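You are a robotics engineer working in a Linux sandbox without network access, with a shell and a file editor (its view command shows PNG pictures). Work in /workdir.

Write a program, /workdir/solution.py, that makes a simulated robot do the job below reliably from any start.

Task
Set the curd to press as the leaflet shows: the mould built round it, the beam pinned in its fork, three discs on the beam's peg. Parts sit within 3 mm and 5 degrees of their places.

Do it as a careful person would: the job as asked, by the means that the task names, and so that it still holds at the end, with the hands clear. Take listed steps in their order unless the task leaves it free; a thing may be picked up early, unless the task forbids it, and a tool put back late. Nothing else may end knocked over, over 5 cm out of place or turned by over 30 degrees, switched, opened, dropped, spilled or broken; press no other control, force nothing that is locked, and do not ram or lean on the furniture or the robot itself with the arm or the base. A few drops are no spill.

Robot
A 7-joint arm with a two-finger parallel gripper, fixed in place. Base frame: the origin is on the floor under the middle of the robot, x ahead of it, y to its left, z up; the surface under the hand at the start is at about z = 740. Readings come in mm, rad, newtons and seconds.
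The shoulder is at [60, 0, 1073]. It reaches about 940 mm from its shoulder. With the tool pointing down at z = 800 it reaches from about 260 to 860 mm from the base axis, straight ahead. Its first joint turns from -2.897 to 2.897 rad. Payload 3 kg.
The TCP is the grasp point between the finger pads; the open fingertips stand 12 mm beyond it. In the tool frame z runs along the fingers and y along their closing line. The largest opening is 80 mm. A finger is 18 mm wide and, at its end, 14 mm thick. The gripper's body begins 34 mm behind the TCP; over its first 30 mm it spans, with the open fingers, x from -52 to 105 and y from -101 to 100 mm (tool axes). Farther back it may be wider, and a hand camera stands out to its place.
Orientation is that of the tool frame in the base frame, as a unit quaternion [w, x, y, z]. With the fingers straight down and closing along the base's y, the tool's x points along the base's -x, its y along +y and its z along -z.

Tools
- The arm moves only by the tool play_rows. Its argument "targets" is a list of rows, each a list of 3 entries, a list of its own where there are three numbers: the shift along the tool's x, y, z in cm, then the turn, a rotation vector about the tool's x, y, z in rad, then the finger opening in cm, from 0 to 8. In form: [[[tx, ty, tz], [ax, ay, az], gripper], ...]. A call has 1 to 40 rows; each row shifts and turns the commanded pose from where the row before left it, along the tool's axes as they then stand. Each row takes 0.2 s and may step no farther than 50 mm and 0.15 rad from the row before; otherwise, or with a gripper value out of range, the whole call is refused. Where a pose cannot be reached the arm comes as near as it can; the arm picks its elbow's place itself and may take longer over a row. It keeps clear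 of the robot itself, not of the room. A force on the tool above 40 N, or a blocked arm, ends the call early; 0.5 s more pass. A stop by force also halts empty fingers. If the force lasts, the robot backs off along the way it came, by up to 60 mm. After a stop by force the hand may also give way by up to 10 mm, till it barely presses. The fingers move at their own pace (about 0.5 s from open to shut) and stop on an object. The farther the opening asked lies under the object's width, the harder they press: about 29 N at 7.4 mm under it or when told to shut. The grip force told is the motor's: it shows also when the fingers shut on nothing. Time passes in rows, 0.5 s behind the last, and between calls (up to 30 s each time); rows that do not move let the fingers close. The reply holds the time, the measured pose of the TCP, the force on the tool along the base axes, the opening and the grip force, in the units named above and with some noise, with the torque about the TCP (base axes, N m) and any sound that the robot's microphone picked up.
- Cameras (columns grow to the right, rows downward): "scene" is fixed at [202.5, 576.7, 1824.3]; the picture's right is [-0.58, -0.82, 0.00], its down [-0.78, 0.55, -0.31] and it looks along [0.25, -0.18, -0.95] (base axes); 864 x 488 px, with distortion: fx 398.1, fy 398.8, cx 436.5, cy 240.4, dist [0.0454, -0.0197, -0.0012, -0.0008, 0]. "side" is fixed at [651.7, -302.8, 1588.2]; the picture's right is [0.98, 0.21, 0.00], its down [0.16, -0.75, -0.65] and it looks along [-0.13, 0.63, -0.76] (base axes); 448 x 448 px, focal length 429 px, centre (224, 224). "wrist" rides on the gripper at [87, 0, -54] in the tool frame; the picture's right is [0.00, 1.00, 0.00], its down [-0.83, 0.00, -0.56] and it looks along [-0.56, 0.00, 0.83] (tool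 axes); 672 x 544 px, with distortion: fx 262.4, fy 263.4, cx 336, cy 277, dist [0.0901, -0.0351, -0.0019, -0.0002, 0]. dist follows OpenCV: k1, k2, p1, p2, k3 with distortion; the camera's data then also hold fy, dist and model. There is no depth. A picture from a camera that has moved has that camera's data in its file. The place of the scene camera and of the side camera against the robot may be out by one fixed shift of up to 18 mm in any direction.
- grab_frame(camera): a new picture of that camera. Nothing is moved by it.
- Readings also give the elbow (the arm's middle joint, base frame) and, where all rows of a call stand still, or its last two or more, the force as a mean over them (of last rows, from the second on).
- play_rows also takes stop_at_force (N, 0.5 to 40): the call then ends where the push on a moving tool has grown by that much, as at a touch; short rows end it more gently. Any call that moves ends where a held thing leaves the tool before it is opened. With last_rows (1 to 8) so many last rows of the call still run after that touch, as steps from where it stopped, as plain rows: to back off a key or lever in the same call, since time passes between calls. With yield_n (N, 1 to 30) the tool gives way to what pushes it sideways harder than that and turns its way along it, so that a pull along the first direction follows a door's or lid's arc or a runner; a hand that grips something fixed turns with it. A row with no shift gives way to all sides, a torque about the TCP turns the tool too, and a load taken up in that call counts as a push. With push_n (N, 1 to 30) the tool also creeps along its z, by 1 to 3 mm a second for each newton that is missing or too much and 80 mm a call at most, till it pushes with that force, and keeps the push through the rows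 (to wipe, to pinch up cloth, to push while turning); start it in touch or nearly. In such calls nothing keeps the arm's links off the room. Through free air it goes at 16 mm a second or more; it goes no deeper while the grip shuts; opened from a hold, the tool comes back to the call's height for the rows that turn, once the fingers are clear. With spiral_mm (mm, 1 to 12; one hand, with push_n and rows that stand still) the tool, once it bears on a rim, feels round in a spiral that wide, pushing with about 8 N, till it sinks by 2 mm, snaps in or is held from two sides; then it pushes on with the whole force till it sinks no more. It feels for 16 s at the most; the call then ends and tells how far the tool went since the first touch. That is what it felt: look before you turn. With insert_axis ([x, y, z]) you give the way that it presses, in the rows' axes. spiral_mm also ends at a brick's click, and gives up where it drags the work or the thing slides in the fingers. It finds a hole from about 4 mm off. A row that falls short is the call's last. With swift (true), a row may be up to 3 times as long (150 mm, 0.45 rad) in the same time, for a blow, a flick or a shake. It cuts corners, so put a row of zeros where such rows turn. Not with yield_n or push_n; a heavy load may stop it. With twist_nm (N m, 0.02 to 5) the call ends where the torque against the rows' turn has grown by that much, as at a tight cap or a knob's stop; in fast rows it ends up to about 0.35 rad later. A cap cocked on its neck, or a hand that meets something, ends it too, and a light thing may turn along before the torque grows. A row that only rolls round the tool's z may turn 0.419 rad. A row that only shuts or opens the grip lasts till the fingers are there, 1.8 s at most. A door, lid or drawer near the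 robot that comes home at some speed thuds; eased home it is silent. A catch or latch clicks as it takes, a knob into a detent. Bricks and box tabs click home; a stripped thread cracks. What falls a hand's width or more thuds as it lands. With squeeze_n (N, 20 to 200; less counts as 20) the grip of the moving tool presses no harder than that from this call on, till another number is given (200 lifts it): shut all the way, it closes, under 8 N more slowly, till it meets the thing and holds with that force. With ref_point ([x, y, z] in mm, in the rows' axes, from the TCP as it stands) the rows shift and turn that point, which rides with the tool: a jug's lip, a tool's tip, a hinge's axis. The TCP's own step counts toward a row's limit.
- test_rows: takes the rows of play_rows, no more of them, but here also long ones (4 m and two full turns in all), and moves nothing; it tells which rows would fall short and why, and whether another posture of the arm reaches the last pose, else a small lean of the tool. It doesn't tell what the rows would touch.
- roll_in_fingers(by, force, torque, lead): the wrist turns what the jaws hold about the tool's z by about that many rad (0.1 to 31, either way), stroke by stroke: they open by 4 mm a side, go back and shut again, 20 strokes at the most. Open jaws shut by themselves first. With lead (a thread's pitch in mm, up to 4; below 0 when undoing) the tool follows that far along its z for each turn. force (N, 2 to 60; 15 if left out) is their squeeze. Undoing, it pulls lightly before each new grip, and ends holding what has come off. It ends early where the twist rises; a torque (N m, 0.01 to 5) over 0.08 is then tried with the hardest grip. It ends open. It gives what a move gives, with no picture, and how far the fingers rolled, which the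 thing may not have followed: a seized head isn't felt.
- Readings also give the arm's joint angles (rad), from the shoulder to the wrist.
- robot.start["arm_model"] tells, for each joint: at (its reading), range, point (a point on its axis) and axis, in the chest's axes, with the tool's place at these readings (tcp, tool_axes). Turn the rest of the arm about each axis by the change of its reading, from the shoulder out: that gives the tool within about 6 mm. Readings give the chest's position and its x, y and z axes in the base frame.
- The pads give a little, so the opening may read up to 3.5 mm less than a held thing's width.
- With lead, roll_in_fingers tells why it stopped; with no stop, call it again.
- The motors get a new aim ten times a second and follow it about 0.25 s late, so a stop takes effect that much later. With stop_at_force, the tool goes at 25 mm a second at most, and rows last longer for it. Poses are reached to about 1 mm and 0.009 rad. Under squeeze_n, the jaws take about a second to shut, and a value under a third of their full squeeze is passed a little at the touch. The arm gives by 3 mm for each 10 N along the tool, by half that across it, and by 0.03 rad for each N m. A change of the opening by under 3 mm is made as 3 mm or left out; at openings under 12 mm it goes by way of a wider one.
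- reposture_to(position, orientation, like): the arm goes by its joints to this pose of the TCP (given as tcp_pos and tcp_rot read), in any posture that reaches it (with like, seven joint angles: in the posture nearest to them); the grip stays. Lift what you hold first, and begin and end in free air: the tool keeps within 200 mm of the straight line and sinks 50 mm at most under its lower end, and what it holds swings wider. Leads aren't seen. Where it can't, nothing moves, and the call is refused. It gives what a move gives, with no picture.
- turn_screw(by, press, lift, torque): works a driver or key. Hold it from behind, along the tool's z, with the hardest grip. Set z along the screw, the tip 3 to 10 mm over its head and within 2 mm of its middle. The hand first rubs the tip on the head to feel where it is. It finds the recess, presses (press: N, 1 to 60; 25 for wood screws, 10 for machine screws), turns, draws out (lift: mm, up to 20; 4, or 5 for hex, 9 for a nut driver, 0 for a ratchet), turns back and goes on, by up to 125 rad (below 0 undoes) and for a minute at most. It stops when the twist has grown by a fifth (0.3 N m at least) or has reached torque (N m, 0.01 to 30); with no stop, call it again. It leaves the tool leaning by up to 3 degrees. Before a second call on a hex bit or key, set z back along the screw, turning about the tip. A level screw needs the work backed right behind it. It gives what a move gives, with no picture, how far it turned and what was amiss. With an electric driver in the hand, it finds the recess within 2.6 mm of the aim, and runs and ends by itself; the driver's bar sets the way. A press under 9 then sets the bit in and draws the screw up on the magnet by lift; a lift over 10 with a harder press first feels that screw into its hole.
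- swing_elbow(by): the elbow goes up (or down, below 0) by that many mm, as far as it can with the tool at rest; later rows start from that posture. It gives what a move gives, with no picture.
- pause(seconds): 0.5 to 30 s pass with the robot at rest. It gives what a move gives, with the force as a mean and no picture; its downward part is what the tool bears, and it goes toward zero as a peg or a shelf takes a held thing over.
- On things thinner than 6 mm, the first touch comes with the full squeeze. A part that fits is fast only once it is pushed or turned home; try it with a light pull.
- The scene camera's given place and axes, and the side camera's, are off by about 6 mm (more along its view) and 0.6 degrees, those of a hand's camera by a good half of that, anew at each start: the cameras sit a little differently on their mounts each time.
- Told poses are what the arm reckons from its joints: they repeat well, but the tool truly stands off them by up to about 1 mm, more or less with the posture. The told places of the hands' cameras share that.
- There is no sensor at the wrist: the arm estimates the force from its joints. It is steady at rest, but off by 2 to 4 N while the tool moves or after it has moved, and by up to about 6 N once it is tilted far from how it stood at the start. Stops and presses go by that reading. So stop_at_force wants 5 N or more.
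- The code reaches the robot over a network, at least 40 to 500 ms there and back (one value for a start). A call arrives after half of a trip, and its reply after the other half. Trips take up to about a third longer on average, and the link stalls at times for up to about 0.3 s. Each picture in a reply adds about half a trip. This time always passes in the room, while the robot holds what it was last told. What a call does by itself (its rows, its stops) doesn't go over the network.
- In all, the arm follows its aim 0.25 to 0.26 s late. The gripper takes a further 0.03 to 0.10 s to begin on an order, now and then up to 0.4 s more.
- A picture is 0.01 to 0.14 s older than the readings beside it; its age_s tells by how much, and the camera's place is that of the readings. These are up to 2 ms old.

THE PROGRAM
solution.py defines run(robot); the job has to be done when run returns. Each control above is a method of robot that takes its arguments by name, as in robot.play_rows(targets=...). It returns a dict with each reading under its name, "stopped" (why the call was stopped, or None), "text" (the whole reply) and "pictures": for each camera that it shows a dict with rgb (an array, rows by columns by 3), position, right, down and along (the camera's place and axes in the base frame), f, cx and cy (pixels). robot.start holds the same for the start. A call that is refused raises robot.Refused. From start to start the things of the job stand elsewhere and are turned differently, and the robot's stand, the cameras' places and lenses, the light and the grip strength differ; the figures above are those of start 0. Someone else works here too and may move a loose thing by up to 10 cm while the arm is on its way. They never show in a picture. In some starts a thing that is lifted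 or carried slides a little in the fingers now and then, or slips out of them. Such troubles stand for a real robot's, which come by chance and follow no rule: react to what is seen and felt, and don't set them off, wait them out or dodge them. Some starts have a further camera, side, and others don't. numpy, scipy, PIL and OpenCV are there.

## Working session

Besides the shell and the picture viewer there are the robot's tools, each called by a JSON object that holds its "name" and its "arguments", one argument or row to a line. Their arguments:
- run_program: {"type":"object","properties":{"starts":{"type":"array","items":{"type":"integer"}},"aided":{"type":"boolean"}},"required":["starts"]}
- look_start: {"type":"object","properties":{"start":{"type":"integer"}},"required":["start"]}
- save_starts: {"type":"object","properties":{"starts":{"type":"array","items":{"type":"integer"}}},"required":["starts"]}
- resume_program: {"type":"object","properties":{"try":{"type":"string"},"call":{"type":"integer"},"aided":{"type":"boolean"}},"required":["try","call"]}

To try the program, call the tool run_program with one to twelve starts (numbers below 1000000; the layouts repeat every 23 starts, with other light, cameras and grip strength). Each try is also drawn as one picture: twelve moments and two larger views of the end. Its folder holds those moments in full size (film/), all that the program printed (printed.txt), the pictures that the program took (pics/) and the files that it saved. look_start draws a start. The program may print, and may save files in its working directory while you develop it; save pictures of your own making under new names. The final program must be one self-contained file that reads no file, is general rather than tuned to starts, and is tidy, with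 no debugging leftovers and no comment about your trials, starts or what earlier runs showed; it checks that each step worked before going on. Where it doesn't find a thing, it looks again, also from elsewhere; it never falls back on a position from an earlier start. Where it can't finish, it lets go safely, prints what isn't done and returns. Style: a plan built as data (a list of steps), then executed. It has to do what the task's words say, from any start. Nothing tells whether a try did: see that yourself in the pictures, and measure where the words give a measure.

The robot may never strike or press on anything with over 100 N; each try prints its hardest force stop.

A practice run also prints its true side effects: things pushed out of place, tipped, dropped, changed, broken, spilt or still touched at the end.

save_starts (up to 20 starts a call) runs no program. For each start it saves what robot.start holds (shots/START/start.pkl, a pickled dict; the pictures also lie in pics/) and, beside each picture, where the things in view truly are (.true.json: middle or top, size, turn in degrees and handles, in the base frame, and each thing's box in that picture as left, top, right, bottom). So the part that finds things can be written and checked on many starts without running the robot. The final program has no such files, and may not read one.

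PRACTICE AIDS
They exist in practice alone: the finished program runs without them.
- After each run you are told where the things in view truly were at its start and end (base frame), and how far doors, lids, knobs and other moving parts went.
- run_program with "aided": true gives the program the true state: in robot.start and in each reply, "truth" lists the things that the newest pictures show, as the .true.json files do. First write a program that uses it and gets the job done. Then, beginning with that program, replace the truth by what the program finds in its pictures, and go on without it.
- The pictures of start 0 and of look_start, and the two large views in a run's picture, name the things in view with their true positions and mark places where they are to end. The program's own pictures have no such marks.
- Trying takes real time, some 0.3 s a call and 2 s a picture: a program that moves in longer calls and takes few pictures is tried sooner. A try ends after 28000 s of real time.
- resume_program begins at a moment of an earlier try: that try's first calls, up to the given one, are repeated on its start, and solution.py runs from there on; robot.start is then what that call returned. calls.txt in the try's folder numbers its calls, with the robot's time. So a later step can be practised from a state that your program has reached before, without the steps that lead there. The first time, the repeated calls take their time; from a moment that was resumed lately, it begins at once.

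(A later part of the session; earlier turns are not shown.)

```bash
cd /workdir; cat src/e_arm.py src/f_plan.py
```

```text
# ---------------------------------------------------------------- the arm

DOWN = frame(rot=np.diag([-1.0, 1, -1]))
MAX_ROWS = 40


class Trouble(Exception):
    """Something did not go as planned; the text says what."""


class Linkage:
    """The arm's geometry: which poses it reaches with ease, and where its links are then."""

    def __init__(self, start):
        model = start["arm_model"]
        chest = frame(start["chest position"], np.array(start["chest axes"], float).T)
        self.rest, self.range = np.array(model["at"]), np.array(model["range"])
        self.points, self.axes = apply(chest, model["point"]), unit(model["axis"]) @ chest[:3, :3].T
        self.tool = chest @ frame(model["tcp"], Rotation.from_matrix(np.array(model["tool_axes"]).T).as_matrix())
        self.shoulder = self.points[1]

    def polar(self, point):
        """Radius and bearing of a point about the first joint."""
        x, y = (point - self.shoulder)[:2]
        return np.hypot(x, y), np.arctan2(y, x)

    def split(self, tool):
        """Radius, bearing, height, heading and lean of a tool pose. The heading is the one the wrist can take."""
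        radius, bearing = self.polar(tool[:3, 3])
        middle = bearing - self.range[6].mean()
        heading = middle + wrap(yaw_of(tool @ DOWN) - middle)
        return np.r_[radius, bearing, tool[2, 3], heading, rotvec(flat(0, 0, 0, -heading) @ tool @ DOWN)]

    def join(self, values):
        radius, bearing, z, heading = values[:4]
        x, y = self.shoulder[:2] + radius * np.array([np.cos(bearing), np.sin(bearing)])
        return flat(x, y, z, heading) @ frame(rot=values[4:]) @ DOWN

    def drawn_in(self, tool, radius, z):
        """An upright pose on the tool's bearing, with a heading near the tool's that is easy on the wrist."""
        _, bearing, _, heading = self.split(tool)[:4]
        twist = np.clip(bearing - heading, *(self.range[6] + (0.6, -0.6)))
        return self.join(np.r_[radius, bearing, z, bearing - twist, 0, 0, 0])

    def forward(self, angles):
        """A point on each joint's axis, the axes, and the tool's pose."""
        T, points, axes = np.eye(4), [], []
        for point, axis, turn in zip(self.points, self.axes, angles - self.rest):
            points.append(apply(T, point))
            axes.append(T[:3, :3] @ axis)
            R = cv2.Rodrigues(axis * turn)[0]
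            T = T @ frame(point - R @ point, R)
        return np.array(points), np.array(axes), T @ self.tool

    def may_reach(self, tool):
        """A quick test that rules out poses which are plainly too far."""
        wrist = apply(tool, (0, 0, -207)) - self.shoulder
        ahead = abs(wrist @ tool[:3, 2])
        return np.hypot(ahead, np.sqrt(wrist @ wrist - ahead ** 2) - 88) < 718

    def posture(self, tool):
        """Joint angles with the elbow up that reach the pose, or None."""
        _, bearing, _, heading = self.split(tool)[:4]
        angles = np.array([bearing, 0.4, 0, 1.7, 0, 1.1, bearing - heading])
        moving = np.arange(7) != 2
        for _ in range(14):
            points, axes, now = self.forward(angles)
            miss = np.r_[(tool - now)[:3, 3] / 300, cv2.Rodrigues(tool[:3, :3] @ now[:3, :3].T)[0].ravel()]
            if np.abs(miss).max() < 0.003:
                return angles
            J = np.c_[np.cross(axes, now[:3, 3] - points) / 300, axes].T * moving
            step = J.T @ np.linalg.solve(J @ J.T + 1e-3 * np.eye(6), miss)
            angles = np.clip(angles + step / max(1, np.abs(step).max() / 0.7), *self.range.T)
        return None

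    def strain(self, angles):
        """0 for an easy posture, growing to 1 at a joint's limit or with the arm stretched out."""
        room = np.minimum(angles - self.range[:, 0], self.range[:, 1] - angles).min()
        stretch = np.linalg.norm(self.forward(angles)[0][5] - self.shoulder)
        return max(0, 1 - room / 0.4, (stretch - 660) / 55, (270 - stretch) / 85)

    def links(self, angles):
        """Centres and radii of balls that cover the wrist and the forearm."""
        points, axes, tool = self.forward(angles)
        wrist, forearm, side = points[5], axes[4], axes[5]
        balls = [(apply(tool, (0, 0, -z)), 49) for z in (140, 175, 210, 245)]
        balls.append(((wrist + balls[2][0]) / 2, 52))
        balls += [(wrist - back * forearm + out * side, radius) for back, out, radius in (
            (0, 0, 53), (0, 45, 55), (0, 85, 52), (55, 85, 47), (105, 75, 48), (160, 50, 56), (215, 15, 62),
            (270, 0, 62), (330, 0, 66))]
        return np.array([ball[0] for ball in balls]), np.array([ball[1] for ball in balls])

    def swing(self, a, b, pace=35.0):
        """Poses from a to b, in an arc about the first joint, about `pace` mm apart."""
        a, b = self.split(a), self.split(b)
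        d = np.abs(b - a)
        length = np.linalg.norm([d[0], d[1] * max(a[0], b[0]), d[2]])
        count = int(max(length / pace, (d[3] + np.linalg.norm(d[4:])) * 300 / pace)) + 1
        return [self.join(a + (b - a) * (i + 1) / count) for i in range(count)]


def straight(a, b, pace):
    """Poses on the line from a to b, at most `pace` mm apart."""
    step = offset(b, a)
    count = int(max(np.linalg.norm(step[:3]) / pace, np.linalg.norm(step[3:]) / min(0.1, pace / 100))) + 1
    return [nudged(a, step * (i + 1) / count) for i in range(count)]


def distance(a, b):
    return np.linalg.norm((a - b)[:3, 3])


class Arm:
    """Moves the tool. `tool` is its measured pose, `aim` the pose that the arm is holding it toward."""

    def __init__(self, robot):
        self.robot, self.linkage = robot, Linkage(robot.start)
        self.opening, self.held_width = min(robot.start["grip_width"], 80.0), 0.0
        self.read(robot.start)
        self.aim = self.tool

    def read(self, reply):
        w, x, y, z = reply["tcp_rot"]
        self.tool = frame(reply["tcp_pos"], Rotation.from_quat([x, y, z, w]).as_matrix())
        self.width, self.stopped, self.elbow = reply["grip_width"], reply["stopped"], np.array(reply["elbow"])

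    def reckon(self, path, in_touch):
        """The aim after a call. Small misses are mostly friction, so only a part of them is believed."""
        if self.stopped and (not in_touch or "measured" in self.stopped):
            return self.tool
        if self.stopped:
            fine = [T for a, b in zip(path, path[1:]) for T in straight(a, b, 0.1)]
            return min(fine, key=lambda T: distance(T, self.tool))
        miss = offset(self.tool, path[-1])
        shares = 0.3 + 0.3 * np.linalg.norm(miss[:3]), 0.2 + 40 * np.linalg.norm(miss[3:])
        return path[-1] if in_touch else nudged(path[-1], miss * np.minimum(np.repeat(shares, 3), 1))

    def play(self, poses, **options):
        """Go through the poses; tells why the arm stopped early, if it did.
        Rows count in tenths of a mm, so each makes up for what the one before was rounded by."""
        for i in range(0, len(poses), MAX_ROWS):
            path, rows = [self.aim], []
            for pose in poses[i:i + MAX_ROWS]:
                step = inv(path[-1]) @ pose
                shift, turn = step[:3, 3].round(1), rotvec(step).round(4)
                path.append(path[-1] @ frame(shift, turn))
                rows.append([(shift / 10).tolist(), turn.tolist(), self.opening / 10])
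            self.read(self.robot.play_rows(targets=rows, **options))
            self.aim = self.reckon(path, "stop_at_force" in options)
            if self.width < self.held_width - 3.5:
                raise Trouble("it slipped out of the fingers")
            if self.stopped:
                break
        return self.stopped

    def follow(self, poses):
        """Go through free air."""
        if self.play(poses + poses[-1:]):
            raise Trouble(f"the arm stopped on its way ({self.stopped})")

    def move(self, target, pace=20.0, within=1.0):
        """Go straight to a pose through free air, and close in on it."""
        for _ in range(4):
            self.follow(straight(self.aim, target, pace))
            if distance(self.tool, target) < within and np.linalg.norm(offset(self.tool, target)[3:]) < 0.011 * within:
                return
        if distance(self.tool, target) > 2 * within + 2:
            raise Trouble("the arm does not reach its aim")

    def feel(self, target, near, pace=1.0, force=6.0):
        """Go toward a pose until something is in the way; tells whether the tool came within `near` of it."""
        return not self.play(straight(self.aim, target, pace), stop_at_force=force) or distance(self.tool, target) < near

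    def grip(self, opening, **options):
        self.opening, self.held_width = float(np.clip(opening, 0, 80)), 0.0
        self.play([self.aim] * 3, **options)

    def raise_elbow(self):
        """The elbow drifts sideways by itself; bring it back to where the plans expect it."""
        angles = self.linkage.posture(self.tool)
        if angles is not None and np.linalg.norm(self.linkage.forward(angles)[0][3] - self.elbow) > 35:
            self.read(self.robot.swing_elbow(by=200))
            self.aim = self.tool


# ---------------------------------------------------------------- grips and routes

LEANS = np.radians([0, 8, -8, 16, -16, 25, -25, 35, -35, 45, -45])
COMPASS = np.linspace(0, 2 * np.pi, 16, endpoint=False)
FINGERTIPS = np.array([9.5, 14.5, 12.0])
STEEP = np.radians(np.arange(-63, 64, 7))
SKEWS = np.radians(np.arange(-35, 36, 5))
# The room that the fingers, the gripper's body and the arm's links need at least, and would like to have (mm).
NEED, WISH = np.array([0.8, 3.0, 5.0]), np.array([3.0, 12.0, 35.0])
CARRY_ROOM, CARRY_HEIGHT = 18.0, 85.0
PLAY = 5.0  # The fingers open by this much on each side of a part.


class Grip:
    """The tool's pose in a part's frame, the width between the pads, and how little we like it."""

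    def __init__(self, pose, width, cost):
        self.pose, self.width, self.cost = pose, width, cost


def pinches(width, closing, tips, way=-UP, leans=LEANS):
    """Grips that close along `closing`, with the fingertips coming along `way` as far as one of `tips`.
    A tip is x, y, z and its cost."""
    grips = []
    for *tip, cost in tips:
        for side in (1, -1):
            axes = frame(rot=np.array([np.cross(side * closing, way), side * closing, way]).T)
            for lean in leans:
                tcp = np.array(tip) - way * (12 * np.cos(lean) + 9.5 * abs(np.sin(lean)))
                grips.append(Grip(shifted(axes @ frame(rot=lean * Y), tcp), width,
                                  cost + (2.0 if lean < 0 else 1.5) * lean ** 2))
    return grips


GRIPS = {
    BEAKER: (pinches(51, Y, [(0, 0, 26, 0), (0, 0, 33, 0.7)])
             + pinches(49, Y, [(10, 0, z, 2) for z in (22, 32)], X, STEEP)
             + pinches(46, Y, [(0, 0, 22, 2)], UP, STEEP)),
    DRAIN: (pinches(6, Y, [(x, 52, 13.8, abs(x) / 50) for x in (0, 18, -18, 36, -36, 55, -55)])
            + pinches(6, X, [(x, y, 13.8, 0.8 + abs(y) / 60) for x in (72, -72) for y in (0, 18, -18, 35, -35)])
            + pinches(6, Y, [(x, -52, 13.8, 0.6 + abs(x) / 60) for x in (26, -26, 55, -55)])
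            + pinches(26, X, [(0, -68, 8.5, 1.5)])),
    SHORT: (pinches(8, Y, [(x, 0, z, abs(abs(x) - 18) / 40 + (z - 41) / 20)
                           for x in (18, -18, 8, -8, 32, -32) for z in (41, 47, 54)])
            + pinches(8, Y, [(x, 0, 55, 2) for x in (-18, -5)], X, STEEP)
            + pinches(66.2, UP, [(x, -2.4, 33.1, 2) for x in (-18, -5, 5, 18)], -Y, STEEP)),
    LONG: (pinches(8, Y, [(x, 0, 46.5, abs(x) / 20) for x in (0, 14, -14, 28, -28)])
           + pinches(8, Y, [(x, 0, 50, 2) for x in (-36, -25)], X, STEEP)
           + pinches(59.3, UP, [(x, -2.4, 29.65, 2) for x in (-30, -15, 15, 30)], -Y, STEEP)),
    CURD: (pinches(50, Y, [(x, 0, z, abs(x) / 20 + (z - 16) / 15) for x in (0, 10, -10, 20, -20) for z in (16, 23, 29)])
           + pinches(50, Y, [(x, 0, 22, 2) for x in (-10, -18)], X, STEEP)
           + pinches(43, UP, [(x, 2, 22, 2) for x in (-10, 10)], -Y, STEEP)),
    LID: ([grip for turn in np.radians([0, 22.5, -22.5, 45, -45, 67.5, -67.5, 90])
           for grip in pinches(28, flat(0, 0, 0, turn)[:3, 0], [(0, 0, 15, 0.3 * abs(turn))])]
          + pinches(54, Y, [(x, 0, 6, 3) for x in (-15, 0)], X, STEEP)
          + pinches(54, Y, [(x, 0, 14, 3) for x in (-10, 10)], UP, STEEP)),
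    PEG: (pinches(21.6, Y, [(0, 0, 22, 0), (0, 0, 29, 0.6)])
          + pinches(21.6, Y, [(8.5, 0, z, 2) for z in (26, 33)], X, STEEP)
          + pinches(21.6, Y, [(0, 0, 26, 2)], UP, STEEP)),
    BEAM: pinches(16, Y, [(x, 0, z, abs(x + 85) / 90 + (z - 4) / 10) for x in range(-100, 100, 15)
                          for z in (4, 10, 15)]),
    PIN: (pinches(18.8, X, [(0, -12.8, -7.5, 0), (0, -15, -7.5, 0.4)])
          + pinches(18.8, X, [(0, -17, 0, 2)], -Y, STEEP)),
    DISC: pinches(53, Y, [(0, 0, 2, 0), (0, 0, 5, 1), (0, 0, 7.5, 3)]),
}
ROLLS = {SHORT: (0, 0.1, -0.1), LONG: (0, 0.1, -0.1), DRAIN: (0, 0.1, -0.1, 0.2, -0.2, 0.3, -0.3)}


def alike(kind, pose):
    """The poses in which a thing looks and works the same."""
    count = 24 if kind.round else kind.symmetry
    return [pose @ flat(0, 0, 0, 2 * np.pi * i / count) for i in range(count)]


def room_for(shape, pose, bodies, enough=30.0):
    """How far a shape is from the table and from the bodies, up to `enough`."""
    least = min(lowest(shape, pose) - TABLE_Z, enough)
    for body in bodies:
        if least > 0:
            least = gap(shape, pose, *body, least)
    return least


def roofed(shapes, bodies):
    """Whether something hangs over the shapes, so that they cannot be lifted straight up."""
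    floor = min(lowest(*shape) for shape in shapes)
    return any(gap(shape, raised(T, height), *roof, 9) < 8 for roof in bodies if lowest(*roof) > floor + 55
               for height in range(20, 260, 25) for shape, T in shapes)


def lies_over(body, shape, pose):
    """Whether a body keeps a shape from coming to a pose, or leaving it, straight up."""
    return (lowest(*body) > lowest(shape, pose) - 4
            and any(gap(shape, raised(pose, height), *body, 0) < -1.5 for height in range(0, 150, 10)))


class Move:
    """A way to take a part from the pose `source` to the pose `goal`: it is gripped at `pick`, from `opening`."""

    def __init__(self, cost=np.inf, grip=None, source=None, pick=None, opening=0.0, goal=None):
        self.cost, self.grip, self.source, self.pick, self.opening, self.goal = cost, grip, source, pick, opening, goal


class Planner:
    """Finds poses and ways that the arm can take without touching anything."""

    def __init__(self, linkage):
        self.linkage = linkage

    def link_room(self, angles, bodies):
        centres, radii = self.linkage.links(angles)
        heights = np.array([body.shape.centre @ body.pose[2, :3] + body.pose[2, 3] + body.shape.radius for body in bodies])
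        tall = [body for body, top in zip(bodies, heights) if top + WISH[2] > (centres[:, 2] - radii).min()]
        distances = [centres[:, 2] - TABLE_Z] + [shape.depth(apply(inv(T), centres), solid=True) for shape, T in tall]
        return (np.min(distances, 0) - radii).min()

    def cost(self, tool, opening, bodies):
        """How awkward it is to come down to a pose from above; inf if it cannot be done."""
        if tool[2, 2] > -0.3 or abs(tool[2, 1]) > 0.35 or not self.linkage.may_reach(tool):
            return np.inf
        rooms = WISH.copy()
        for i, (shape, T) in zip((1, 0, 0), hand_bodies(tool, opening)):
            rooms[i] = room_for(shape, T, bodies, rooms[i])
            if rooms[i] < NEED[i]:
                return np.inf
        if roofed(hand_bodies(tool, 80), bodies):
            return np.inf
        angles, above = self.linkage.posture(tool), self.linkage.posture(raised(tool, 110))
        if angles is None or above is None:
            return np.inf
        rooms[2], strain = self.link_room(angles, bodies), max(self.linkage.strain(angles), self.linkage.strain(above))
        if rooms[2] < NEED[2] or strain > 0.94:
            return np.inf
        _, bearing, _, heading = self.linkage.split(tool)[:4]
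        tight = np.clip((WISH - rooms) / (WISH - NEED), 0, 1)
        return 2 * strain ** 2 + 2 * (tight ** 2).sum() + 0.04 * (heading - bearing) ** 2

    def pick(self, kind, grip, source, bodies, limit):
        """The best way to close a grip on a part. With the hand rolled, the closing pads tip the part up."""
        best, bottom = Move(limit), lowest(kind.shape, source)
        around = bodies + [Body(kind, source)]
        for roll in ROLLS.get(kind, (0,)):
            extra = grip.cost + (roll != 0) + (roll / 0.2) ** 2
            for T in alike(kind, source) if extra < best.cost else ():
                tool = T @ grip.pose
                side = tool[:3, 1] * np.sign(roll)
                pivot = frame(np.r_[tool[:2, 3] + side[:2] * grip.width / 2, bottom])
                tip = pivot @ frame(rot=np.cross(UP, side) * abs(roll)) @ inv(pivot)
                opening = min(80, grip.width + 2 * (PLAY + (tool[2, 3] + 10 - bottom) * abs(roll)))
                if lowest(kind.shape, tip @ T) > bottom - 1.5:
                    cost = extra + self.cost(tip @ tool, opening, around)
                    if cost < best.cost:
                        best = Move(cost, grip, T, tip @ tool, opening)
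        return best

    def transfer(self, kind, source, goals, bodies, run_up=np.zeros(3), limit=np.inf, grips=None):
        """The best move of a part to one of the goals, which it comes to from `run_up` beside."""
        best, grips = Move(limit), sorted(grips or GRIPS[kind], key=lambda grip: grip.cost)
        for grip in () if roofed([(kind.shape, source)], bodies) else grips:
            move = self.pick(kind, grip, source, bodies, best.cost - 0.05)
            if move.grip:
                cost, goal = self.put(kind, grip, goals, bodies, run_up)
                if move.cost + cost < best.cost:
                    best = Move(move.cost + cost, grip, move.source, move.pick, move.opening, goal)
        return best

    def put(self, kind, grip, goals, bodies, run_up=np.zeros(3)):
        """(cost, pose) of the goal at which a part held in the grip is left most easily."""
        return min(((max(self.cost(shifted(T @ grip.pose, share * run_up), min(grip.width + 2 * PLAY, 80),
                                   bodies + [Body(kind, goal)]) for share in range(1 + run_up.any())), T)
                    for goal in goals for T in alike(kind, goal)), key=lambda pair: pair[0], default=(np.inf, None))

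    def touches(self, body, bodies):
        """(cost, tool pose) of the ways to set the shut fingertips on top of a part, the best first."""
        eye, size = body.middle + 1000 * UP, np.ptp(body.shape.bounds, axis=0)
        grid = np.indices((3, 3, 1)).reshape(3, -1).T - (1, 1, 0)
        rays = apply(body.pose, body.shape.centre + 0.3 * size * grid) - eye
        lengths = body.shape.hit(apply(inv(body.pose), eye), rays @ body.pose[:3, :3])
        spots = [eye + length * ray for length, ray in zip(lengths, rays) if np.isfinite(length)]
        spots.append(max(apply(body.pose, body.shape.points), key=lambda point: point[2]))
        options = []
        for heading, lean, roll in product(COMPASS, (0, -0.25, 0.25, 0.5, 0.75), (0, 0.17, -0.17, 0.33, -0.33)):
            axes = flat(0, 0, 0, yaw_of(bodies[0].pose) + heading) @ frame(rot=(roll, -lean, 0)) @ DOWN
            tip = apply(axes, FINGERTIPS * np.sign(-axes[2, :3].round(3)))
            for spot in spots:
                tool = shifted(axes, spot - tip + 1.5 * UP)
                effort = lean ** 2 + 4 * roll ** 2 + bool(lean and roll) + np.linalg.norm((spot - eye)[:2]) / 20
                options.append((effort + self.cost(tool, 0, bodies + [body]), tool))
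        return sorted((option for option in options if np.isfinite(option[0])), key=lambda option: option[0])

    def clasp(self, body, goals, bodies):
        """The best move of a part that is held askew, between the pads' corners."""
        grips = (Grip(nudged(grip.pose, np.r_[0, 0, 0, skew * body.pose[2, :3]]), 70, grip.cost + 6 * abs(skew))
                 for grip in GRIPS[body.kind] for skew in SKEWS)
        return self.transfer(body.kind, body.pose, goals, bodies, grips=grips)

    def drag(self, body, bodies, allowed):
        """The tool pose and shift with which the fingertips slide a part to an allowed place to be gripped."""
        touches, best = self.touches(body, bodies), (np.inf, None, None)
        for heading in yaw_of(bodies[0].pose) + COMPASS:
            going = touches[:150]
            for length in range(10, 170, 10):
                shift = length * flat(0, 0, 0, heading)[:3, 0]
                pose = shifted(body.pose, shift)
                if min(gap(body.shape, raised(pose, 2), *other, 1) for other in bodies) < 0 or not allowed(pose):
                    break
                if length % 30:
                    continue
                going = list(dropwhile(lambda way: np.isinf(self.cost(shifted(way[1], shift), 0, bodies)), going))
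                if not going:
                    break
                effort = 0.3 * going[0][0] + length / 100
                for grip in () if roofed([(body.shape, pose)], bodies) else GRIPS[body.kind]:
                    move = self.pick(body.kind, grip, pose, bodies, best[0] - effort - 0.05)
                    if move.grip:
                        best = (move.cost + effort, going[0][1], shift)
        return best[1:]

    def free(self, tool, opening, bodies, load=None):
        """Whether the tool, with the (shape, pose in the tool's frame) it carries, can pass through this pose."""
        shapes = ([(load[0], tool @ load[1])] if load else []) + hand_bodies(tool, opening)
        if any(lowest(*shape) < TABLE_Z + CARRY_HEIGHT or room_for(*shape, bodies, CARRY_ROOM) < CARRY_ROOM
               for shape in shapes):
            return False
        angles = self.linkage.posture(tool)
        return angles is not None and self.linkage.strain(angles) < 1 and self.link_room(angles, bodies) > CARRY_ROOM

    def clear_above(self, tool, *setting):
        """The lowest free pose straight above the tool."""
        poses = (raised(tool, height) for height in range(0, 300, 15))
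        return next((T for T in poses if self.free(T, *setting)), raised(tool, 90))

    def highest(self, tool, z, *setting):
        """The highest free pose straight above the tool, up to the height z."""
        poses = (raised(tool, height) for height in np.arange(z - tool[2, 3], 0, -10))
        return next((T for T in poses if self.free(T, *setting)), tool)

    def route(self, start, end, *setting):
        """Poses that lead up, across at the lowest height that is free, and down to the end.
        Where that is out of reach, the arm draws in and holds the tool upright on its way."""
        first, last = self.clear_above(start, *setting), self.clear_above(end, *setting)
        for radius in (None, 560, 440):
            for z in np.arange(max(first[2, 3], last[2, 3]), TABLE_Z + 500, 20.0):
                drawn_in = [self.linkage.drawn_in(T, radius, z) for T in (start, end) if radius]
                stops = [self.highest(first, z, *setting), *drawn_in, self.highest(last, z, *setting)]
                across = [T for a, b in zip(stops, stops[1:]) for T in self.linkage.swing(a, b)]
                if all(self.free(T, *setting) for T in across[:-1:3] + across[1:-1:3] + across[2:-1:3]):
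                    up, down = straight(start, stops[0], 25), straight(stops[-1], end, 25)
                    return up + up[-1:] + across + across[-1:] + down
        raise Trouble("there is no free way for the arm")
```

```bash
cd /workdir; cat src/g_room.py
```

```text
# ---------------------------------------------------------------- what is where

KIT = ((BEAM, 1), (DRAIN, 1), (RACK, 1), (REST, 1), (LID, 1), (CURD, 1), (BEAKER, 1), (DISC, 3), (PEG, 1))
FOUND = {CURD: 0.6, BEAKER: 0.3, DISC: 0.55, BEAM: 0.52}
ROUND_ABOUT = (2.9, 2.0, 1.0, 0, -0.7, -1.4)
ANCHOR, SWING = (1.0, 1.0, 0.7, 0.003, 0.003, 0.003), (0.4, 0.3, 0.3, 0.003, 0.01, 0.01)


def found(kind, score):
    return score > FOUND.get(kind, 0.42)


def camera_over(point, heading, tilt, away):
    """The tool pose from which the camera looks at a point, tilted from straight down toward `heading`."""
    camera = flat(*point, heading) @ frame(rot=-tilt * Y) @ DOWN @ flat(0, 0, -away, np.pi / 2)
    return camera @ inv(CAMERA)


def without(bodies, *some):
    return [body for body in bodies if body not in some]


def built_from(kind, bodies):
    """The built thing of a kind, and all that was built after it."""
    built = [body for body in bodies if body.built]
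    return built[[body.kind for body in built].index(kind):]


class Room:
    """The things on the table as the hand camera has shown them, and the arm's way among them."""

    def __init__(self, robot):
        self.robot, self.arm = robot, Arm(robot)
        self.planner = Planner(self.arm.linkage)
        self.bodies, self.lost, self.mount, self.table, self.rim = [], [], np.eye(4), None, None
        self.held, self.in_hand, self.skew, self.biases = None, np.eye(4), np.eye(4), []

    def others(self, *bodies):
        return without(self.bodies, *bodies)

    def setting(self):
        """What the planner has to mind on a way: the opening, the things around and the load."""
        return self.arm.opening, self.others(self.held), self.held and (self.held.shape, self.in_hand)

    def travel(self, target):
        self.arm.follow(self.planner.route(self.arm.aim, target, *self.setting()))
        self.arm.raise_elbow()
        if distance(self.arm.tool, target) > 3:
            self.arm.move(target, within=3.0)

    def look(self):
        picture = self.robot.grab_frame(camera="wrist")["pictures"]["wrist"]
        self.biases.append((told_pose(picture) @ inv(CAMERA) - self.arm.tool)[:3, 3])
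        view = View(picture, self.arm.width, self.mount, self.table, np.median(self.biases, axis=0))
        self.skew = np.eye(4)
        if self.held:
            self.held.pose = view.tool @ self.in_hand
        return view

    def lever(self):
        """The beam and its discs, as far as they are built: they swing together in the play of the hinge."""
        return [body for body in self.bodies if body.built and body.kind in (BEAM, DISC)]

    def follow_lever(self, views):
        """Note how the beam has sunk under its load, or swung aside."""
        lever, hinge = self.lever(), self.bodies[0].pose @ frame(HINGE)
        if lever:
            swung = refine(Group(lever, hinge), hinge, views, self.others(*lever), SWING, axes=hinge)
            for body in lever:
                body.pose = swung @ inv(hinge) @ body.pose

    def anchor(self, view, base):
        """Correct a view by all that stands fast, and then by the base kind and what is built on that."""
        for kind in dict.fromkeys((PRESS, base)):
            parts = without(built_from(kind, self.bodies), *self.lever() * (kind is not BEAM))
            pose = parts[0].pose
            skew = pose @ inv(refine(Group(parts, pose), pose, [view], self.others(*parts), ANCHOR, (4, 3, 2, 2)))
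            view.correct(skew)
            self.skew = skew @ self.skew
        if self.held:
            self.held.pose = view.tool @ self.in_hand
        return view

    def look_at(self, point, turns, away, tilts=(0.45, 0.2, 0.7, 0.0, -0.25, 0.9)):
        """Pictures of a point from as many sides as there are turns (rad), where the arm can get there."""
        bearing, views = self.arm.linkage.polar(point)[1], []
        for turn in turns:
            poses = (camera_over(point, bearing + turn, tilt, away + more) for more in (0, 40, 80, 140) for tilt in tilts)
            pose = next((T for T in poses if self.planner.free(T, self.arm.opening, self.bodies)
                         and not roofed(hand_bodies(T, 80), self.bodies)), None)
            if pose is not None:
                self.travel(pose)
                views.append(self.look())
        return views

    def table_bearings(self):
        """The first and last bearing under which the fixed camera shows table within reach."""
        view = View(self.robot.start["pictures"]["scene"])
        view.table = table_colour([view])
        bearings = np.radians(np.arange(-150, 151, 2))
        pixels = view.project(np.array([[self.arm.linkage.join(np.r_[r, bearing, TABLE_Z, 0, 0, 0, 0])[:3, 3]
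                                         for r in range(250, 860, 20)] for bearing in bearings]))
        shown = bearings[((view.sample(pixels, view.colour("table")) > 0.5) & view.inside(pixels)).sum(1) > 2]
        return (shown[0], shown[-1]) if len(shown) > 20 else (bearings[30], bearings[-30])

    def sweep(self, stops):
        """Pictures of the whole table from high above it: out along it, and back with the camera turned."""
        first, last = self.table_bearings()
        bearings = np.linspace(first + 0.2, last - 0.2, stops)
        if self.arm.linkage.polar(self.arm.tool[:3, 3])[1] > bearings.mean():
            bearings = bearings[::-1]
        views = []
        for radius, turn, tilt, order in ((645, 0, 0.3, 1), (620, np.pi / 2, 0, -1)):
            for bearing in bearings[::order]:
                point = self.arm.linkage.join(np.r_[radius, bearing, TABLE_Z, 0, 0, 0, 0])[:3, 3]
                self.travel(camera_over(point, bearing + turn, tilt, 400 / np.cos(tilt)))
                views.append(self.look())
        return views

    def search(self, views, centre=None, reach=0):
        eyes = np.array([view.eye[:2] for view in views])
        low, high = (eyes.min(0) - 450, eyes.max(0) + 450) if centre is None else (centre - reach, centre + reach)
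        return Search(views, (*low[:2], *high[:2]), self.bodies)

    def survey(self):
        """Find the press, learn from it how the camera sits on the hand, and find the rest."""
        self.arm.grip(80)
        self.bodies, self.lost, views = [], [], []
        for stops in (5, 8):
            views += self.sweep(stops)
            self.table = table_colour(views)
            for view in views:
                view.table = self.table
            for _, pose in self.search(views).candidates(PRESS, number=2):
                pose, self.mount = calibrate(PRESS.shape, pose, views, [], np.eye(4))
                if evidence(PRESS, pose, views, []) > 0.6:
                    self.bodies.append(Body(PRESS, pose, built=True))
                    return self.take_stock(views)
        raise Trouble("the press is not to be seen")

    def take_stock(self, views):
        press = self.bodies[0]
        self.bodies += [Body(LEAFLET, pose) for score, pose in self.search(views).leaflet()[:1] if score > 0.55]
        views += self.look_at(apply(press.pose, (-40, -20, PLINTH_Z)), (2.9, 1.5, 0, -1.3), 270)
        press.pose, self.mount = calibrate(PRESS.shape, press.pose, views, self.others(press), self.mount)
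        search = self.search(views)
        for kind, count in KIT:
            missing = count - self.gather(search, kind, count, CONTENTS.get(kind, ()))
            self.lost += [(kind, None, CONTENTS.get(kind, ()))] * missing
        self.rim = search.table_rim()
        press.pose, self.mount = calibrate(PRESS.shape, press.pose, views, self.others(press), self.mount)
        self.find_lost()
        return True

    def gather(self, search, kind, count, contents):
        """Add up to `count` upright things of a kind, with what they hold, to the known ones; tells how many."""
        fits, taken = search.candidates(kind, (UPRIGHT,), TABLE_Z, count + 2, contents), 0
        if not contents:
            fits = sorted((search.polish(kind, pose) for score, pose in fits if score > 0.25), key=lambda fit: -fit[0])
        for score, pose in fits:
            apart = all(distance(pose, body.pose) > 15 for body in self.bodies if body.kind is kind)
            if taken < count and apart and found(kind, score):
                taken += 1
                holder = Body(kind, pose)
                for body in [holder] + [Body(member, pose @ T, holder=holder) for member, T in contents]:
                    self.bodies.append(body)
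                    search.add(body)
        return taken

    def lose(self, body):
        """Note that a thing, with what it holds, is no longer where it was."""
        inside = [other for other in self.bodies if other.holder is body]
        self.bodies = self.others(body, *inside)
        self.lost.append((body.kind, body.middle, [(other.kind, inv(body.pose) @ other.pose) for other in inside]))

    def find_lost(self):
        self.lost = [entry for entry in self.lost if not self.find(*entry)]

    def find(self, kind, near, contents):
        """Look for a thing round the place where it was, and then all over the table; tells whether it is found."""
        best = (0.0, None)
        for close in (False,) if near is None else (True, False):
            if close:
                views = self.look_at(np.r_[near[:2], TABLE_Z + 20], ROUND_ABOUT, 300, (0.5, 0.3, 0.7, 0.1, -0.25))
                search = self.search(views, near, 150 + kind.shape.radius)
            else:
                search = self.search(self.sweep(7))
            if kind in CONTENTS:
                if self.gather(search, kind, 1, contents):
                    return True
                continue
            best = max(best, search.fallen(kind, near if close else None), key=lambda fit: fit[0])
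            if best[0] > 0.68:
                break
        if found(kind, best[0]):
            self.bodies.append(Body(kind, best[1]))
        return found(kind, best[0])

    def on_table(self, point, margin):
        return cv2.pointPolygonTest(self.rim, (float(point[0]), float(point[1])), True) > margin

    def free_spots(self, radius, bodies, near):
        """The three handiest places on the table where a thing of that radius leaves room for the hand."""
        low, high = self.rim.min(0), self.rim.max(0)
        spots = np.array([(x, y, TABLE_Z) for x in np.arange(low[0], high[0], 15) for y in np.arange(low[1], high[1], 15)
                          if self.on_table((x, y), radius + 10)])
        spare = np.min([shape.depth(apply(inv(T), spots + height * UP), solid=True) - radius - 0.4 * height
                        for shape, T in bodies for height in (5, 50, 190)], 0)
        reach = np.array([self.arm.linkage.polar(spot)[0] for spot in spots])
        worth = np.minimum(spare, 50) - 0.25 * np.maximum(np.abs(reach - 550) - 70, 0)
        worth -= 0.02 * np.linalg.norm(spots - near, axis=1)
        worth[spare < 8] = -np.inf
        chosen = []
        while len(chosen) < 3 and np.isfinite(worth).any():
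            chosen.append(spots[worth.argmax()])
            worth[np.linalg.norm(spots - chosen[-1], axis=1) < 70] = -np.inf
        return chosen
```

```bash
cd /workdir; sed -n 1,260p src/h_job.py
```

```text
# ---------------------------------------------------------------- the plan


class Leg:
    """A stretch of a part's way in, which ends `height` mm before the part's place. Along x and y, the side by
    the fingers is dipped by `dip` (rad) and the part is shifted toward that side by `shift`. Where a rim is in
    the way, spots `grid` mm apart are tried. A `snug` leg may end at a touch, which later legs allow for.
    A `truing` leg draws the thing under the part back to where that belongs."""

    def __init__(self, height, grid=(9, 9), dip=(0, 0), shift=(0, 0), snug=False, truing=False, force=6.0):
        self.height, self.grid, self.snug, self.truing, self.force = height, grid, snug, truing, force
        self.dip, self.shift = np.array(dip), np.array(shift)

    def spots(self):
        """Where to try after a touch: the same spot, as the force reading is rough, and then round it."""
        steps = [np.arange(-int(3.3 / step), int(3.3 / step) + 1) * step for step in self.grid]
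        spots = sorted(np.stack(np.meshgrid(*steps), -1).reshape(-1, 2), key=np.linalg.norm)
        return spots[:5] + spots[:21]


class Step:
    """Bring a part of a kind to the pose `at` in the frame of the built thing of the kind `base`.
    It comes in against the z of `axes` from `rim` mm away, by its legs. `play` marks the shifts and turns
    by which it can sit off its place, and `tolerance` is how far it may (mm)."""

    def __init__(self, text, kind, base, at, rim, legs, axes=UPRIGHT, play=(1, 1, 0, 0, 0, 1), tolerance=2.3):
        self.text, self.kind, self.base, self.at, self.rim, self.legs = text, kind, base, at, rim, legs
        self.axes, self.play, self.tolerance = axes, play, tolerance

    def place(self, bodies):
        return built_from(self.base, bodies)[0].pose @ self.at

    def drift(self, bodies):
        """How far a place on the beam has swung aside with the beam."""
        base = built_from(self.base, bodies)[0]
        return ((base.pose - base.goal) @ self.at)[:3, 3] * (1, 1, 0) * (self.base is BEAM)


def corner_first(height, dip, level, grid):
    """Legs that dip one corner into an opening, slide it to the opening's corner and level the part there."""
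    return [Leg(height, (2, 2), dip, (-2, -2)), Leg(height, dip=dip, shift=(1.2, 1.2), snug=True),
            Leg(level, grid, shift=(1.2, 1.2)), Leg(HOME, grid)]


HOME = -3.5
END_FIRST = [Leg(7, (2.5, 0.5), (0.09, 0), (-1.8, 0)), Leg(7, dip=(0.09, 0), shift=(2.5, 0), snug=True),
             Leg(2.9, (0.6, 9), shift=(2.5, 0)), Leg(HOME, (0.6, 9), shift=(2.1, 0))]
SLOT_BY_SLOT = [Leg(50, (9, 0.55), (0.06, 0), (2, 0)), Leg(37, (9, 0.4), (0.06, 0)), Leg(22, (0.5, 9), (0.06, 0)),
                Leg(18, (0.5, 9)), Leg(HOME, (0.5, 0.5))]
PLAN = [
    Step("beaker into its recess", BEAKER, PRESS, flat(0, RECESS_Y, RECESS_Z), 8, [Leg(HOME, (1.6, 1.6))]),
    Step("drain board onto the plinth", DRAIN, PRESS, flat(0, 0, PLINTH_Z), 16,
         corner_first(10.5, (0.06, 0.08), 2, (1.1, 1.1))),
    *(Step(f"short board into the {side} groove", SHORT, DRAIN, flat(x, 0, GROOVE_Z, np.pi / 2), 21, END_FIRST,
           play=0) for side, x in (("inner", -GROOVE_X), ("outer", GROOVE_X))),
    Step("curd between the boards", CURD, DRAIN, flat(0, 0, FLOOR_Z), 60, [Leg(HOME, (1.5, 9))]),
    *(Step(f"long board onto the {side} slots", LONG, DRAIN, flat(0, y, FLOOR_Z), 62, SLOT_BY_SLOT, play=0)
      for side, y in (("far", SLOT_Y), ("near", -SLOT_Y))),
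    Step("pressing board onto the curd", LID, DRAIN, flat(0, 0, FLOOR_Z + CURD_H), 22,
         corner_first(17.5, (0.075, 0.12), 10, (1.0, 1.0))),
    Step("pressing peg into its socket", PEG, LID, flat(0, 0, LID_H - SPIGOT_H), 13, [Leg(HOME, (1.4, 1.4))],
         play=0),
    Step("beam into the fork", BEAM, PRESS, frame(HINGE - BEAM_HOLE), 31, [Leg(20, (9, 0.7)), Leg(-1)], tolerance=1.7),
    Step("hinge pin through fork and beam", PIN, PRESS, frame(HINGE - FORK_HALF * Y), PIN_SHANK,
         [Leg(22, (1.5, 1.5), force=12), Leg(-5, force=26)], axes=frame(rot=np.pi / 2 * X), play=0),
    *(Step(f"disc {i + 1} onto the beam's peg", DISC, BEAM, flat(BEAM_PEG_X, 0, BEAM_H + i * DISC_H),
           BEAM_PEG_H - i * DISC_H, [Leg(9, (1.5, 1.5)), Leg(HOME, (1.5, 1.5), truing=True)],
           play=(1, 1, 1, 0, 0, 0), tolerance=2.5) for i in range(3)),
]
PARK = Step("onto the table", None, PRESS, UPRIGHT, 6, [Leg(HOME, snug=True)] * 2)


# ---------------------------------------------------------------- carrying it out

GENTLE = (BEAKER, CURD)
AWKWARD = 4.0
TRIES = 10
PLAIN = 0.95
IN_HAND = (0.4, 0.4, 0.4, 0.004, 0.004, 0.004)
CREPT = (1.5, 0.4, 1.5, 0.004, 0.01, 0.004)
SWUNG = (1.5, 0.4, 1.5, 0.004, 0.03, 0.004)
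SPUN = (0.7, 0.7, 1.5, 0.004, 0.004, 0.1)
SLID = (4.0, 0.5, 4.0, 0.004, 0.08, 0.004)
TURNS = np.linspace(-0.72, 0.72, 25)
IN_PLACE = (3.0, 3.0, 2.0, 0.03, 0.03, 0.04)
TIPS = [frame(3 * UP, 0.05 * axis) for axis in (X, -X, Y, -Y)] + [frame(7 * UP)]


def lie_of(body):
    """The index of the lie that a part is nearest to."""
    return int(np.argmax([max(T[2, :3] @ lie[2, :3] for T in alike(body.kind, body.pose)) for lie in LIES[body.kind]]))


def hold_score(kind, pose, view, slack=1.5):
    """How well a view confirms a held part's pose, mostly by the edges that a slide between the pads would shift."""
    share, count = support(kind.shape, pose, [view], [], slack + 1.5 * (kind is CURD), upright=0.6, longest=6)
    return share * count / (count + 8) + 0.3 * colour_share(kind, pose, [view], [])[0]


def slid(pose, tool, sag, turn=0.0, aside=0.0):
    """The pose of a held part when it has sagged, swung and shifted between the pads."""
    return shifted(tool @ frame(rot=turn * Y) @ inv(tool) @ pose, aside * unit(np.cross(tool[:3, 1], UP)) - sag * UP)


def near_fits(kind, pose, view):
    """Fits of a held part that has crept a little, or spun about its round handle."""
    def fit(start, spread, axes=view.tool, prior=None):
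        return refine(kind.shape, start, [view], [], spread, (4, 3, 2, 2), axes, prior)

    fits = [fit(shifted(pose, by * view.pose[:3, 1]), CREPT, prior=pose) for by in (-3.6, -2.4, -1.2, 0, 1.2, 2.4)]
    fits += [fit(slid(pose, view.tool, sag), CREPT) for sag in (2, 4, 6, 8)]
    fits += [fit(slid(pose, view.tool, *way), SWUNG) for way in product((0, 3), (-0.1, -0.05, 0.05, 0.1))]
    if kind is LID:
        fits += [fit(pose @ flat(0, 0, -sag, spin), SPUN, pose) for sag in (0, 3, 6) for spin in TURNS[6:-6]]
    return fits


def far_fits(kind, pose, view):
    """Fits of a held part that has slid a long way."""
    starts = [slid(pose, view.tool, *way) for way in product(range(-3, 28, 3), TURNS, (0, -4, 4))]
    starts = sorted(starts, key=lambda T: -hold_score(kind, T, view, 4))[:12]
    return [refine(kind.shape, T, [view], [], SLID, axes=view.tool) for T in starts]


def seat_in_hand(kind, pose, view, searches, plain):
    """(score, pose) of a held part, searched for until its score is plain. The less it has moved, the likelier."""
    def worth(fit):
        shift = apply(fit - pose, kind.shape.centre)
        moved = np.hypot(np.linalg.norm(shift[:2]), max(shift[2], -0.4 * shift[2]))
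        moved += 40 * np.linalg.norm(offset(fit, pose)[3:])
        return hold_score(kind, fit, view) - min(0.025 * moved, 0.12 + 0.005 * moved)

    best = refine(kind.shape, pose, [view], [], IN_HAND, (3, 2, 2), view.tool)
    for search in searches:
        if hold_score(kind, best, view) < plain:
            best = max([best] + search(kind, pose, view), key=worth)
    return hold_score(kind, best, view), best


def sits(body, pose, tolerance, turn):
    """Whether a pose is within a tolerance (mm) and a turn (rad) of a part's goal."""
    spot = BEAM_HOLE if body.kind is BEAM else body.shape.centre
    miss = (apply(pose, spot) - apply(body.goal, spot)) * (1, 1, 0.7)
    return np.linalg.norm(miss) < tolerance and np.linalg.norm(offset(pose, body.goal)[3:]) < turn


class Job:
    """Carries out steps. `part` is the thing being reached for, `origin` where it was taken from,
    and `glance` the last view of it in the hand with how plain that was."""

    def __init__(self, robot):
        self.room, self.part, self.origin, self.glance = Room(robot), None, None, None
        self.arm, self.planner = self.room.arm, self.room.planner

    # ---- choosing what to do

    def undone(self, steps):
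        return [step for step in steps if all(body.built is not step for body in self.room.bodies)]

    def direct(self, step, bodies):
        """The part and the move that take a step most easily; the move has no grip if none does."""
        goal, options = step.place(bodies), []
        run_up = (goal @ step.axes)[:3, 2] * step.rim * (step.axes is not UPRIGHT)
        for body in bodies:
            if body.kind is step.kind and not body.built:
                limit = min((move.cost for _, move in options), default=np.inf)
                move = self.planner.transfer(body.kind, body.pose, [goal], without(bodies, body), run_up, limit)
                options.append((body, move))
        if not options:
            raise Trouble(f"the {step.kind.name} is not to be seen")
        return min(options, key=lambda option: (option[1].grip is None, option[1].cost))

    def parking(self, body, lie):
        """Poses on free parts of the table in which a part can wait."""
        bodies = self.room.others(body)
        bodies += [Body(BEAM, bodies[0].pose @ frame(HINGE - BEAM_HOLE))]
        radius = np.linalg.norm(apply(lie, body.shape.points - body.shape.centre)[:, :2] - lie[:2, 3], axis=1).max()
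        centred = shifted(lie, -apply(lie, body.shape.centre) * (1, 1, 0))
        turns = np.linspace(0, 2 * np.pi, 1 if body.kind.round and abs(lie[2, 2]) > 0.99 else 12, endpoint=False)
        return [flat(*spot, turn) @ centred for spot in self.room.free_spots(radius, bodies, body.middle) for turn in turns]

    def detour(self, body, limit=np.inf):
        """The best move of a part to a handy place on the table: turned toward upright, or ready for that turn."""
        kind, others, lie = body.kind, self.room.others(body), lie_of(body)
        turned = self.parking(body, LIES[kind][int(lie > 1)])
        move = self.planner.transfer(kind, body.pose, turned, others, limit=limit)
        if move.grip or lie == 0:
            return move
        ready = (T for T in self.parking(body, LIES[kind][lie]) if self.planner.transfer(kind, T, turned, others).grip)
        return self.planner.transfer(kind, body.pose, list(islice(ready, 3)), others, limit=limit)

    def in_the_way(self):
        """Parts that the growing press would make hard to get at, with how hard."""
        future = {Body(body.kind, body.pose, body.built): body for body in self.room.bodies}
        bodies, hard = list(future), []
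        for step in PLAN:
            body, move = self.direct(step, bodies)
            if move.cost > AWKWARD:
                hard.append((future[body], move.cost))
            bodies = without(bodies, body) + [Body(body.kind, step.place(bodies), step)]
        return hard

    # ---- handling

    def measure(self, body, views):
        """Fit a loose part anew, provided that the newest picture still shows it there or cannot show it."""
        others = self.room.others(body)
        if support(body.shape, body.pose, views[-1:], others)[1] < 20:
            return
        score, pose = best_fit(body.kind, beside(body.pose, 4), views[-1:], others)
        if score < 0.45:
            raise Trouble(f"the {body.kind.name} is not where it was")
        same = [view for view in views if evidence(body.kind, pose, [view], others) > 0.7 * score]
        body.pose = refine(body.shape, pose, same, others, reaches=(3, 2, 2), prior=body.pose)

    def reach(self, body, tool, opening):
        """Look at a part from above and go down to a tool pose at it; tells where that pose has turned out to be."""
        room, arm, views = self.room, self.arm, []
        self.part, hold = body, inv(body.pose) @ tool
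        P = apply(body.pose, body.shape.points) - tool[:3, 3]
        over = P[np.linalg.norm(P[:, :2], axis=1) < 55, 2].max(initial=-4) + 24
        room.travel(raised(tool, over + 60))
        arm.grip(opening)
        for height in (over + 60, over):
            arm.move(raised(body.pose @ hold, height), within=2.0)
            views.append(room.look())
            self.measure(body, views)
        target = body.pose @ hold
        arm.move(raised(target, over - 6))
        if not any(arm.feel(target, 3.0, pace=3.0, force=7.0) for _ in range(3)):
            raise Trouble(f"the fingers met something beside the {body.kind.name}")
        return target

    def take(self, body, move):
        """Grip a part and draw it out."""
        room, arm = self.room, self.arm
        body.pose = self.origin = move.source
        target = self.reach(body, move.pick, move.opening)
        arm.grip(0, squeeze_n=20 if body.kind in GENTLE else 200)
        if not move.grip.width - 4 < arm.width < move.grip.width + 3:
            raise Trouble(f"the fingers did not get the {body.kind.name}")
        room.held, body.holder, body.built, arm.held_width = body, None, None, arm.width
        room.in_hand = frame((inv(arm.tool) @ target)[:3, 3] * (1, 0, 1)) @ inv(move.grip.pose)
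        self.part, self.glance = None, (None, 1.0)
        self.draw_out()

    def draw_out(self):
        """Free the held part: the pin comes out of the fork along its axis, all else upward."""
        room, arm = self.room, self.arm
        pose, hinge = arm.tool @ room.in_hand, room.bodies[0].pose @ frame(HINGE)
        if room.held.kind is PIN and distance(pose, hinge) < FORK_HALF + PIN_SHANK + 3:
            arm.move(shifted(arm.aim, -(PIN_SHANK + 8) * hinge[:3, 1]), pace=3, within=3.0)
        arm.move(raised(arm.aim, 20), pace=5, within=3.0)

    def fetch(self, body):
        """Carry the curd out of a corner with the fingers askew on it; tells whether there was a way."""
        room, arm = self.room, self.arm
        move = self.planner.clasp(body, self.parking(body, LIES[CURD][lie_of(body)]), room.others(body))
        if move.grip:
            body.pose = self.origin = move.source
```

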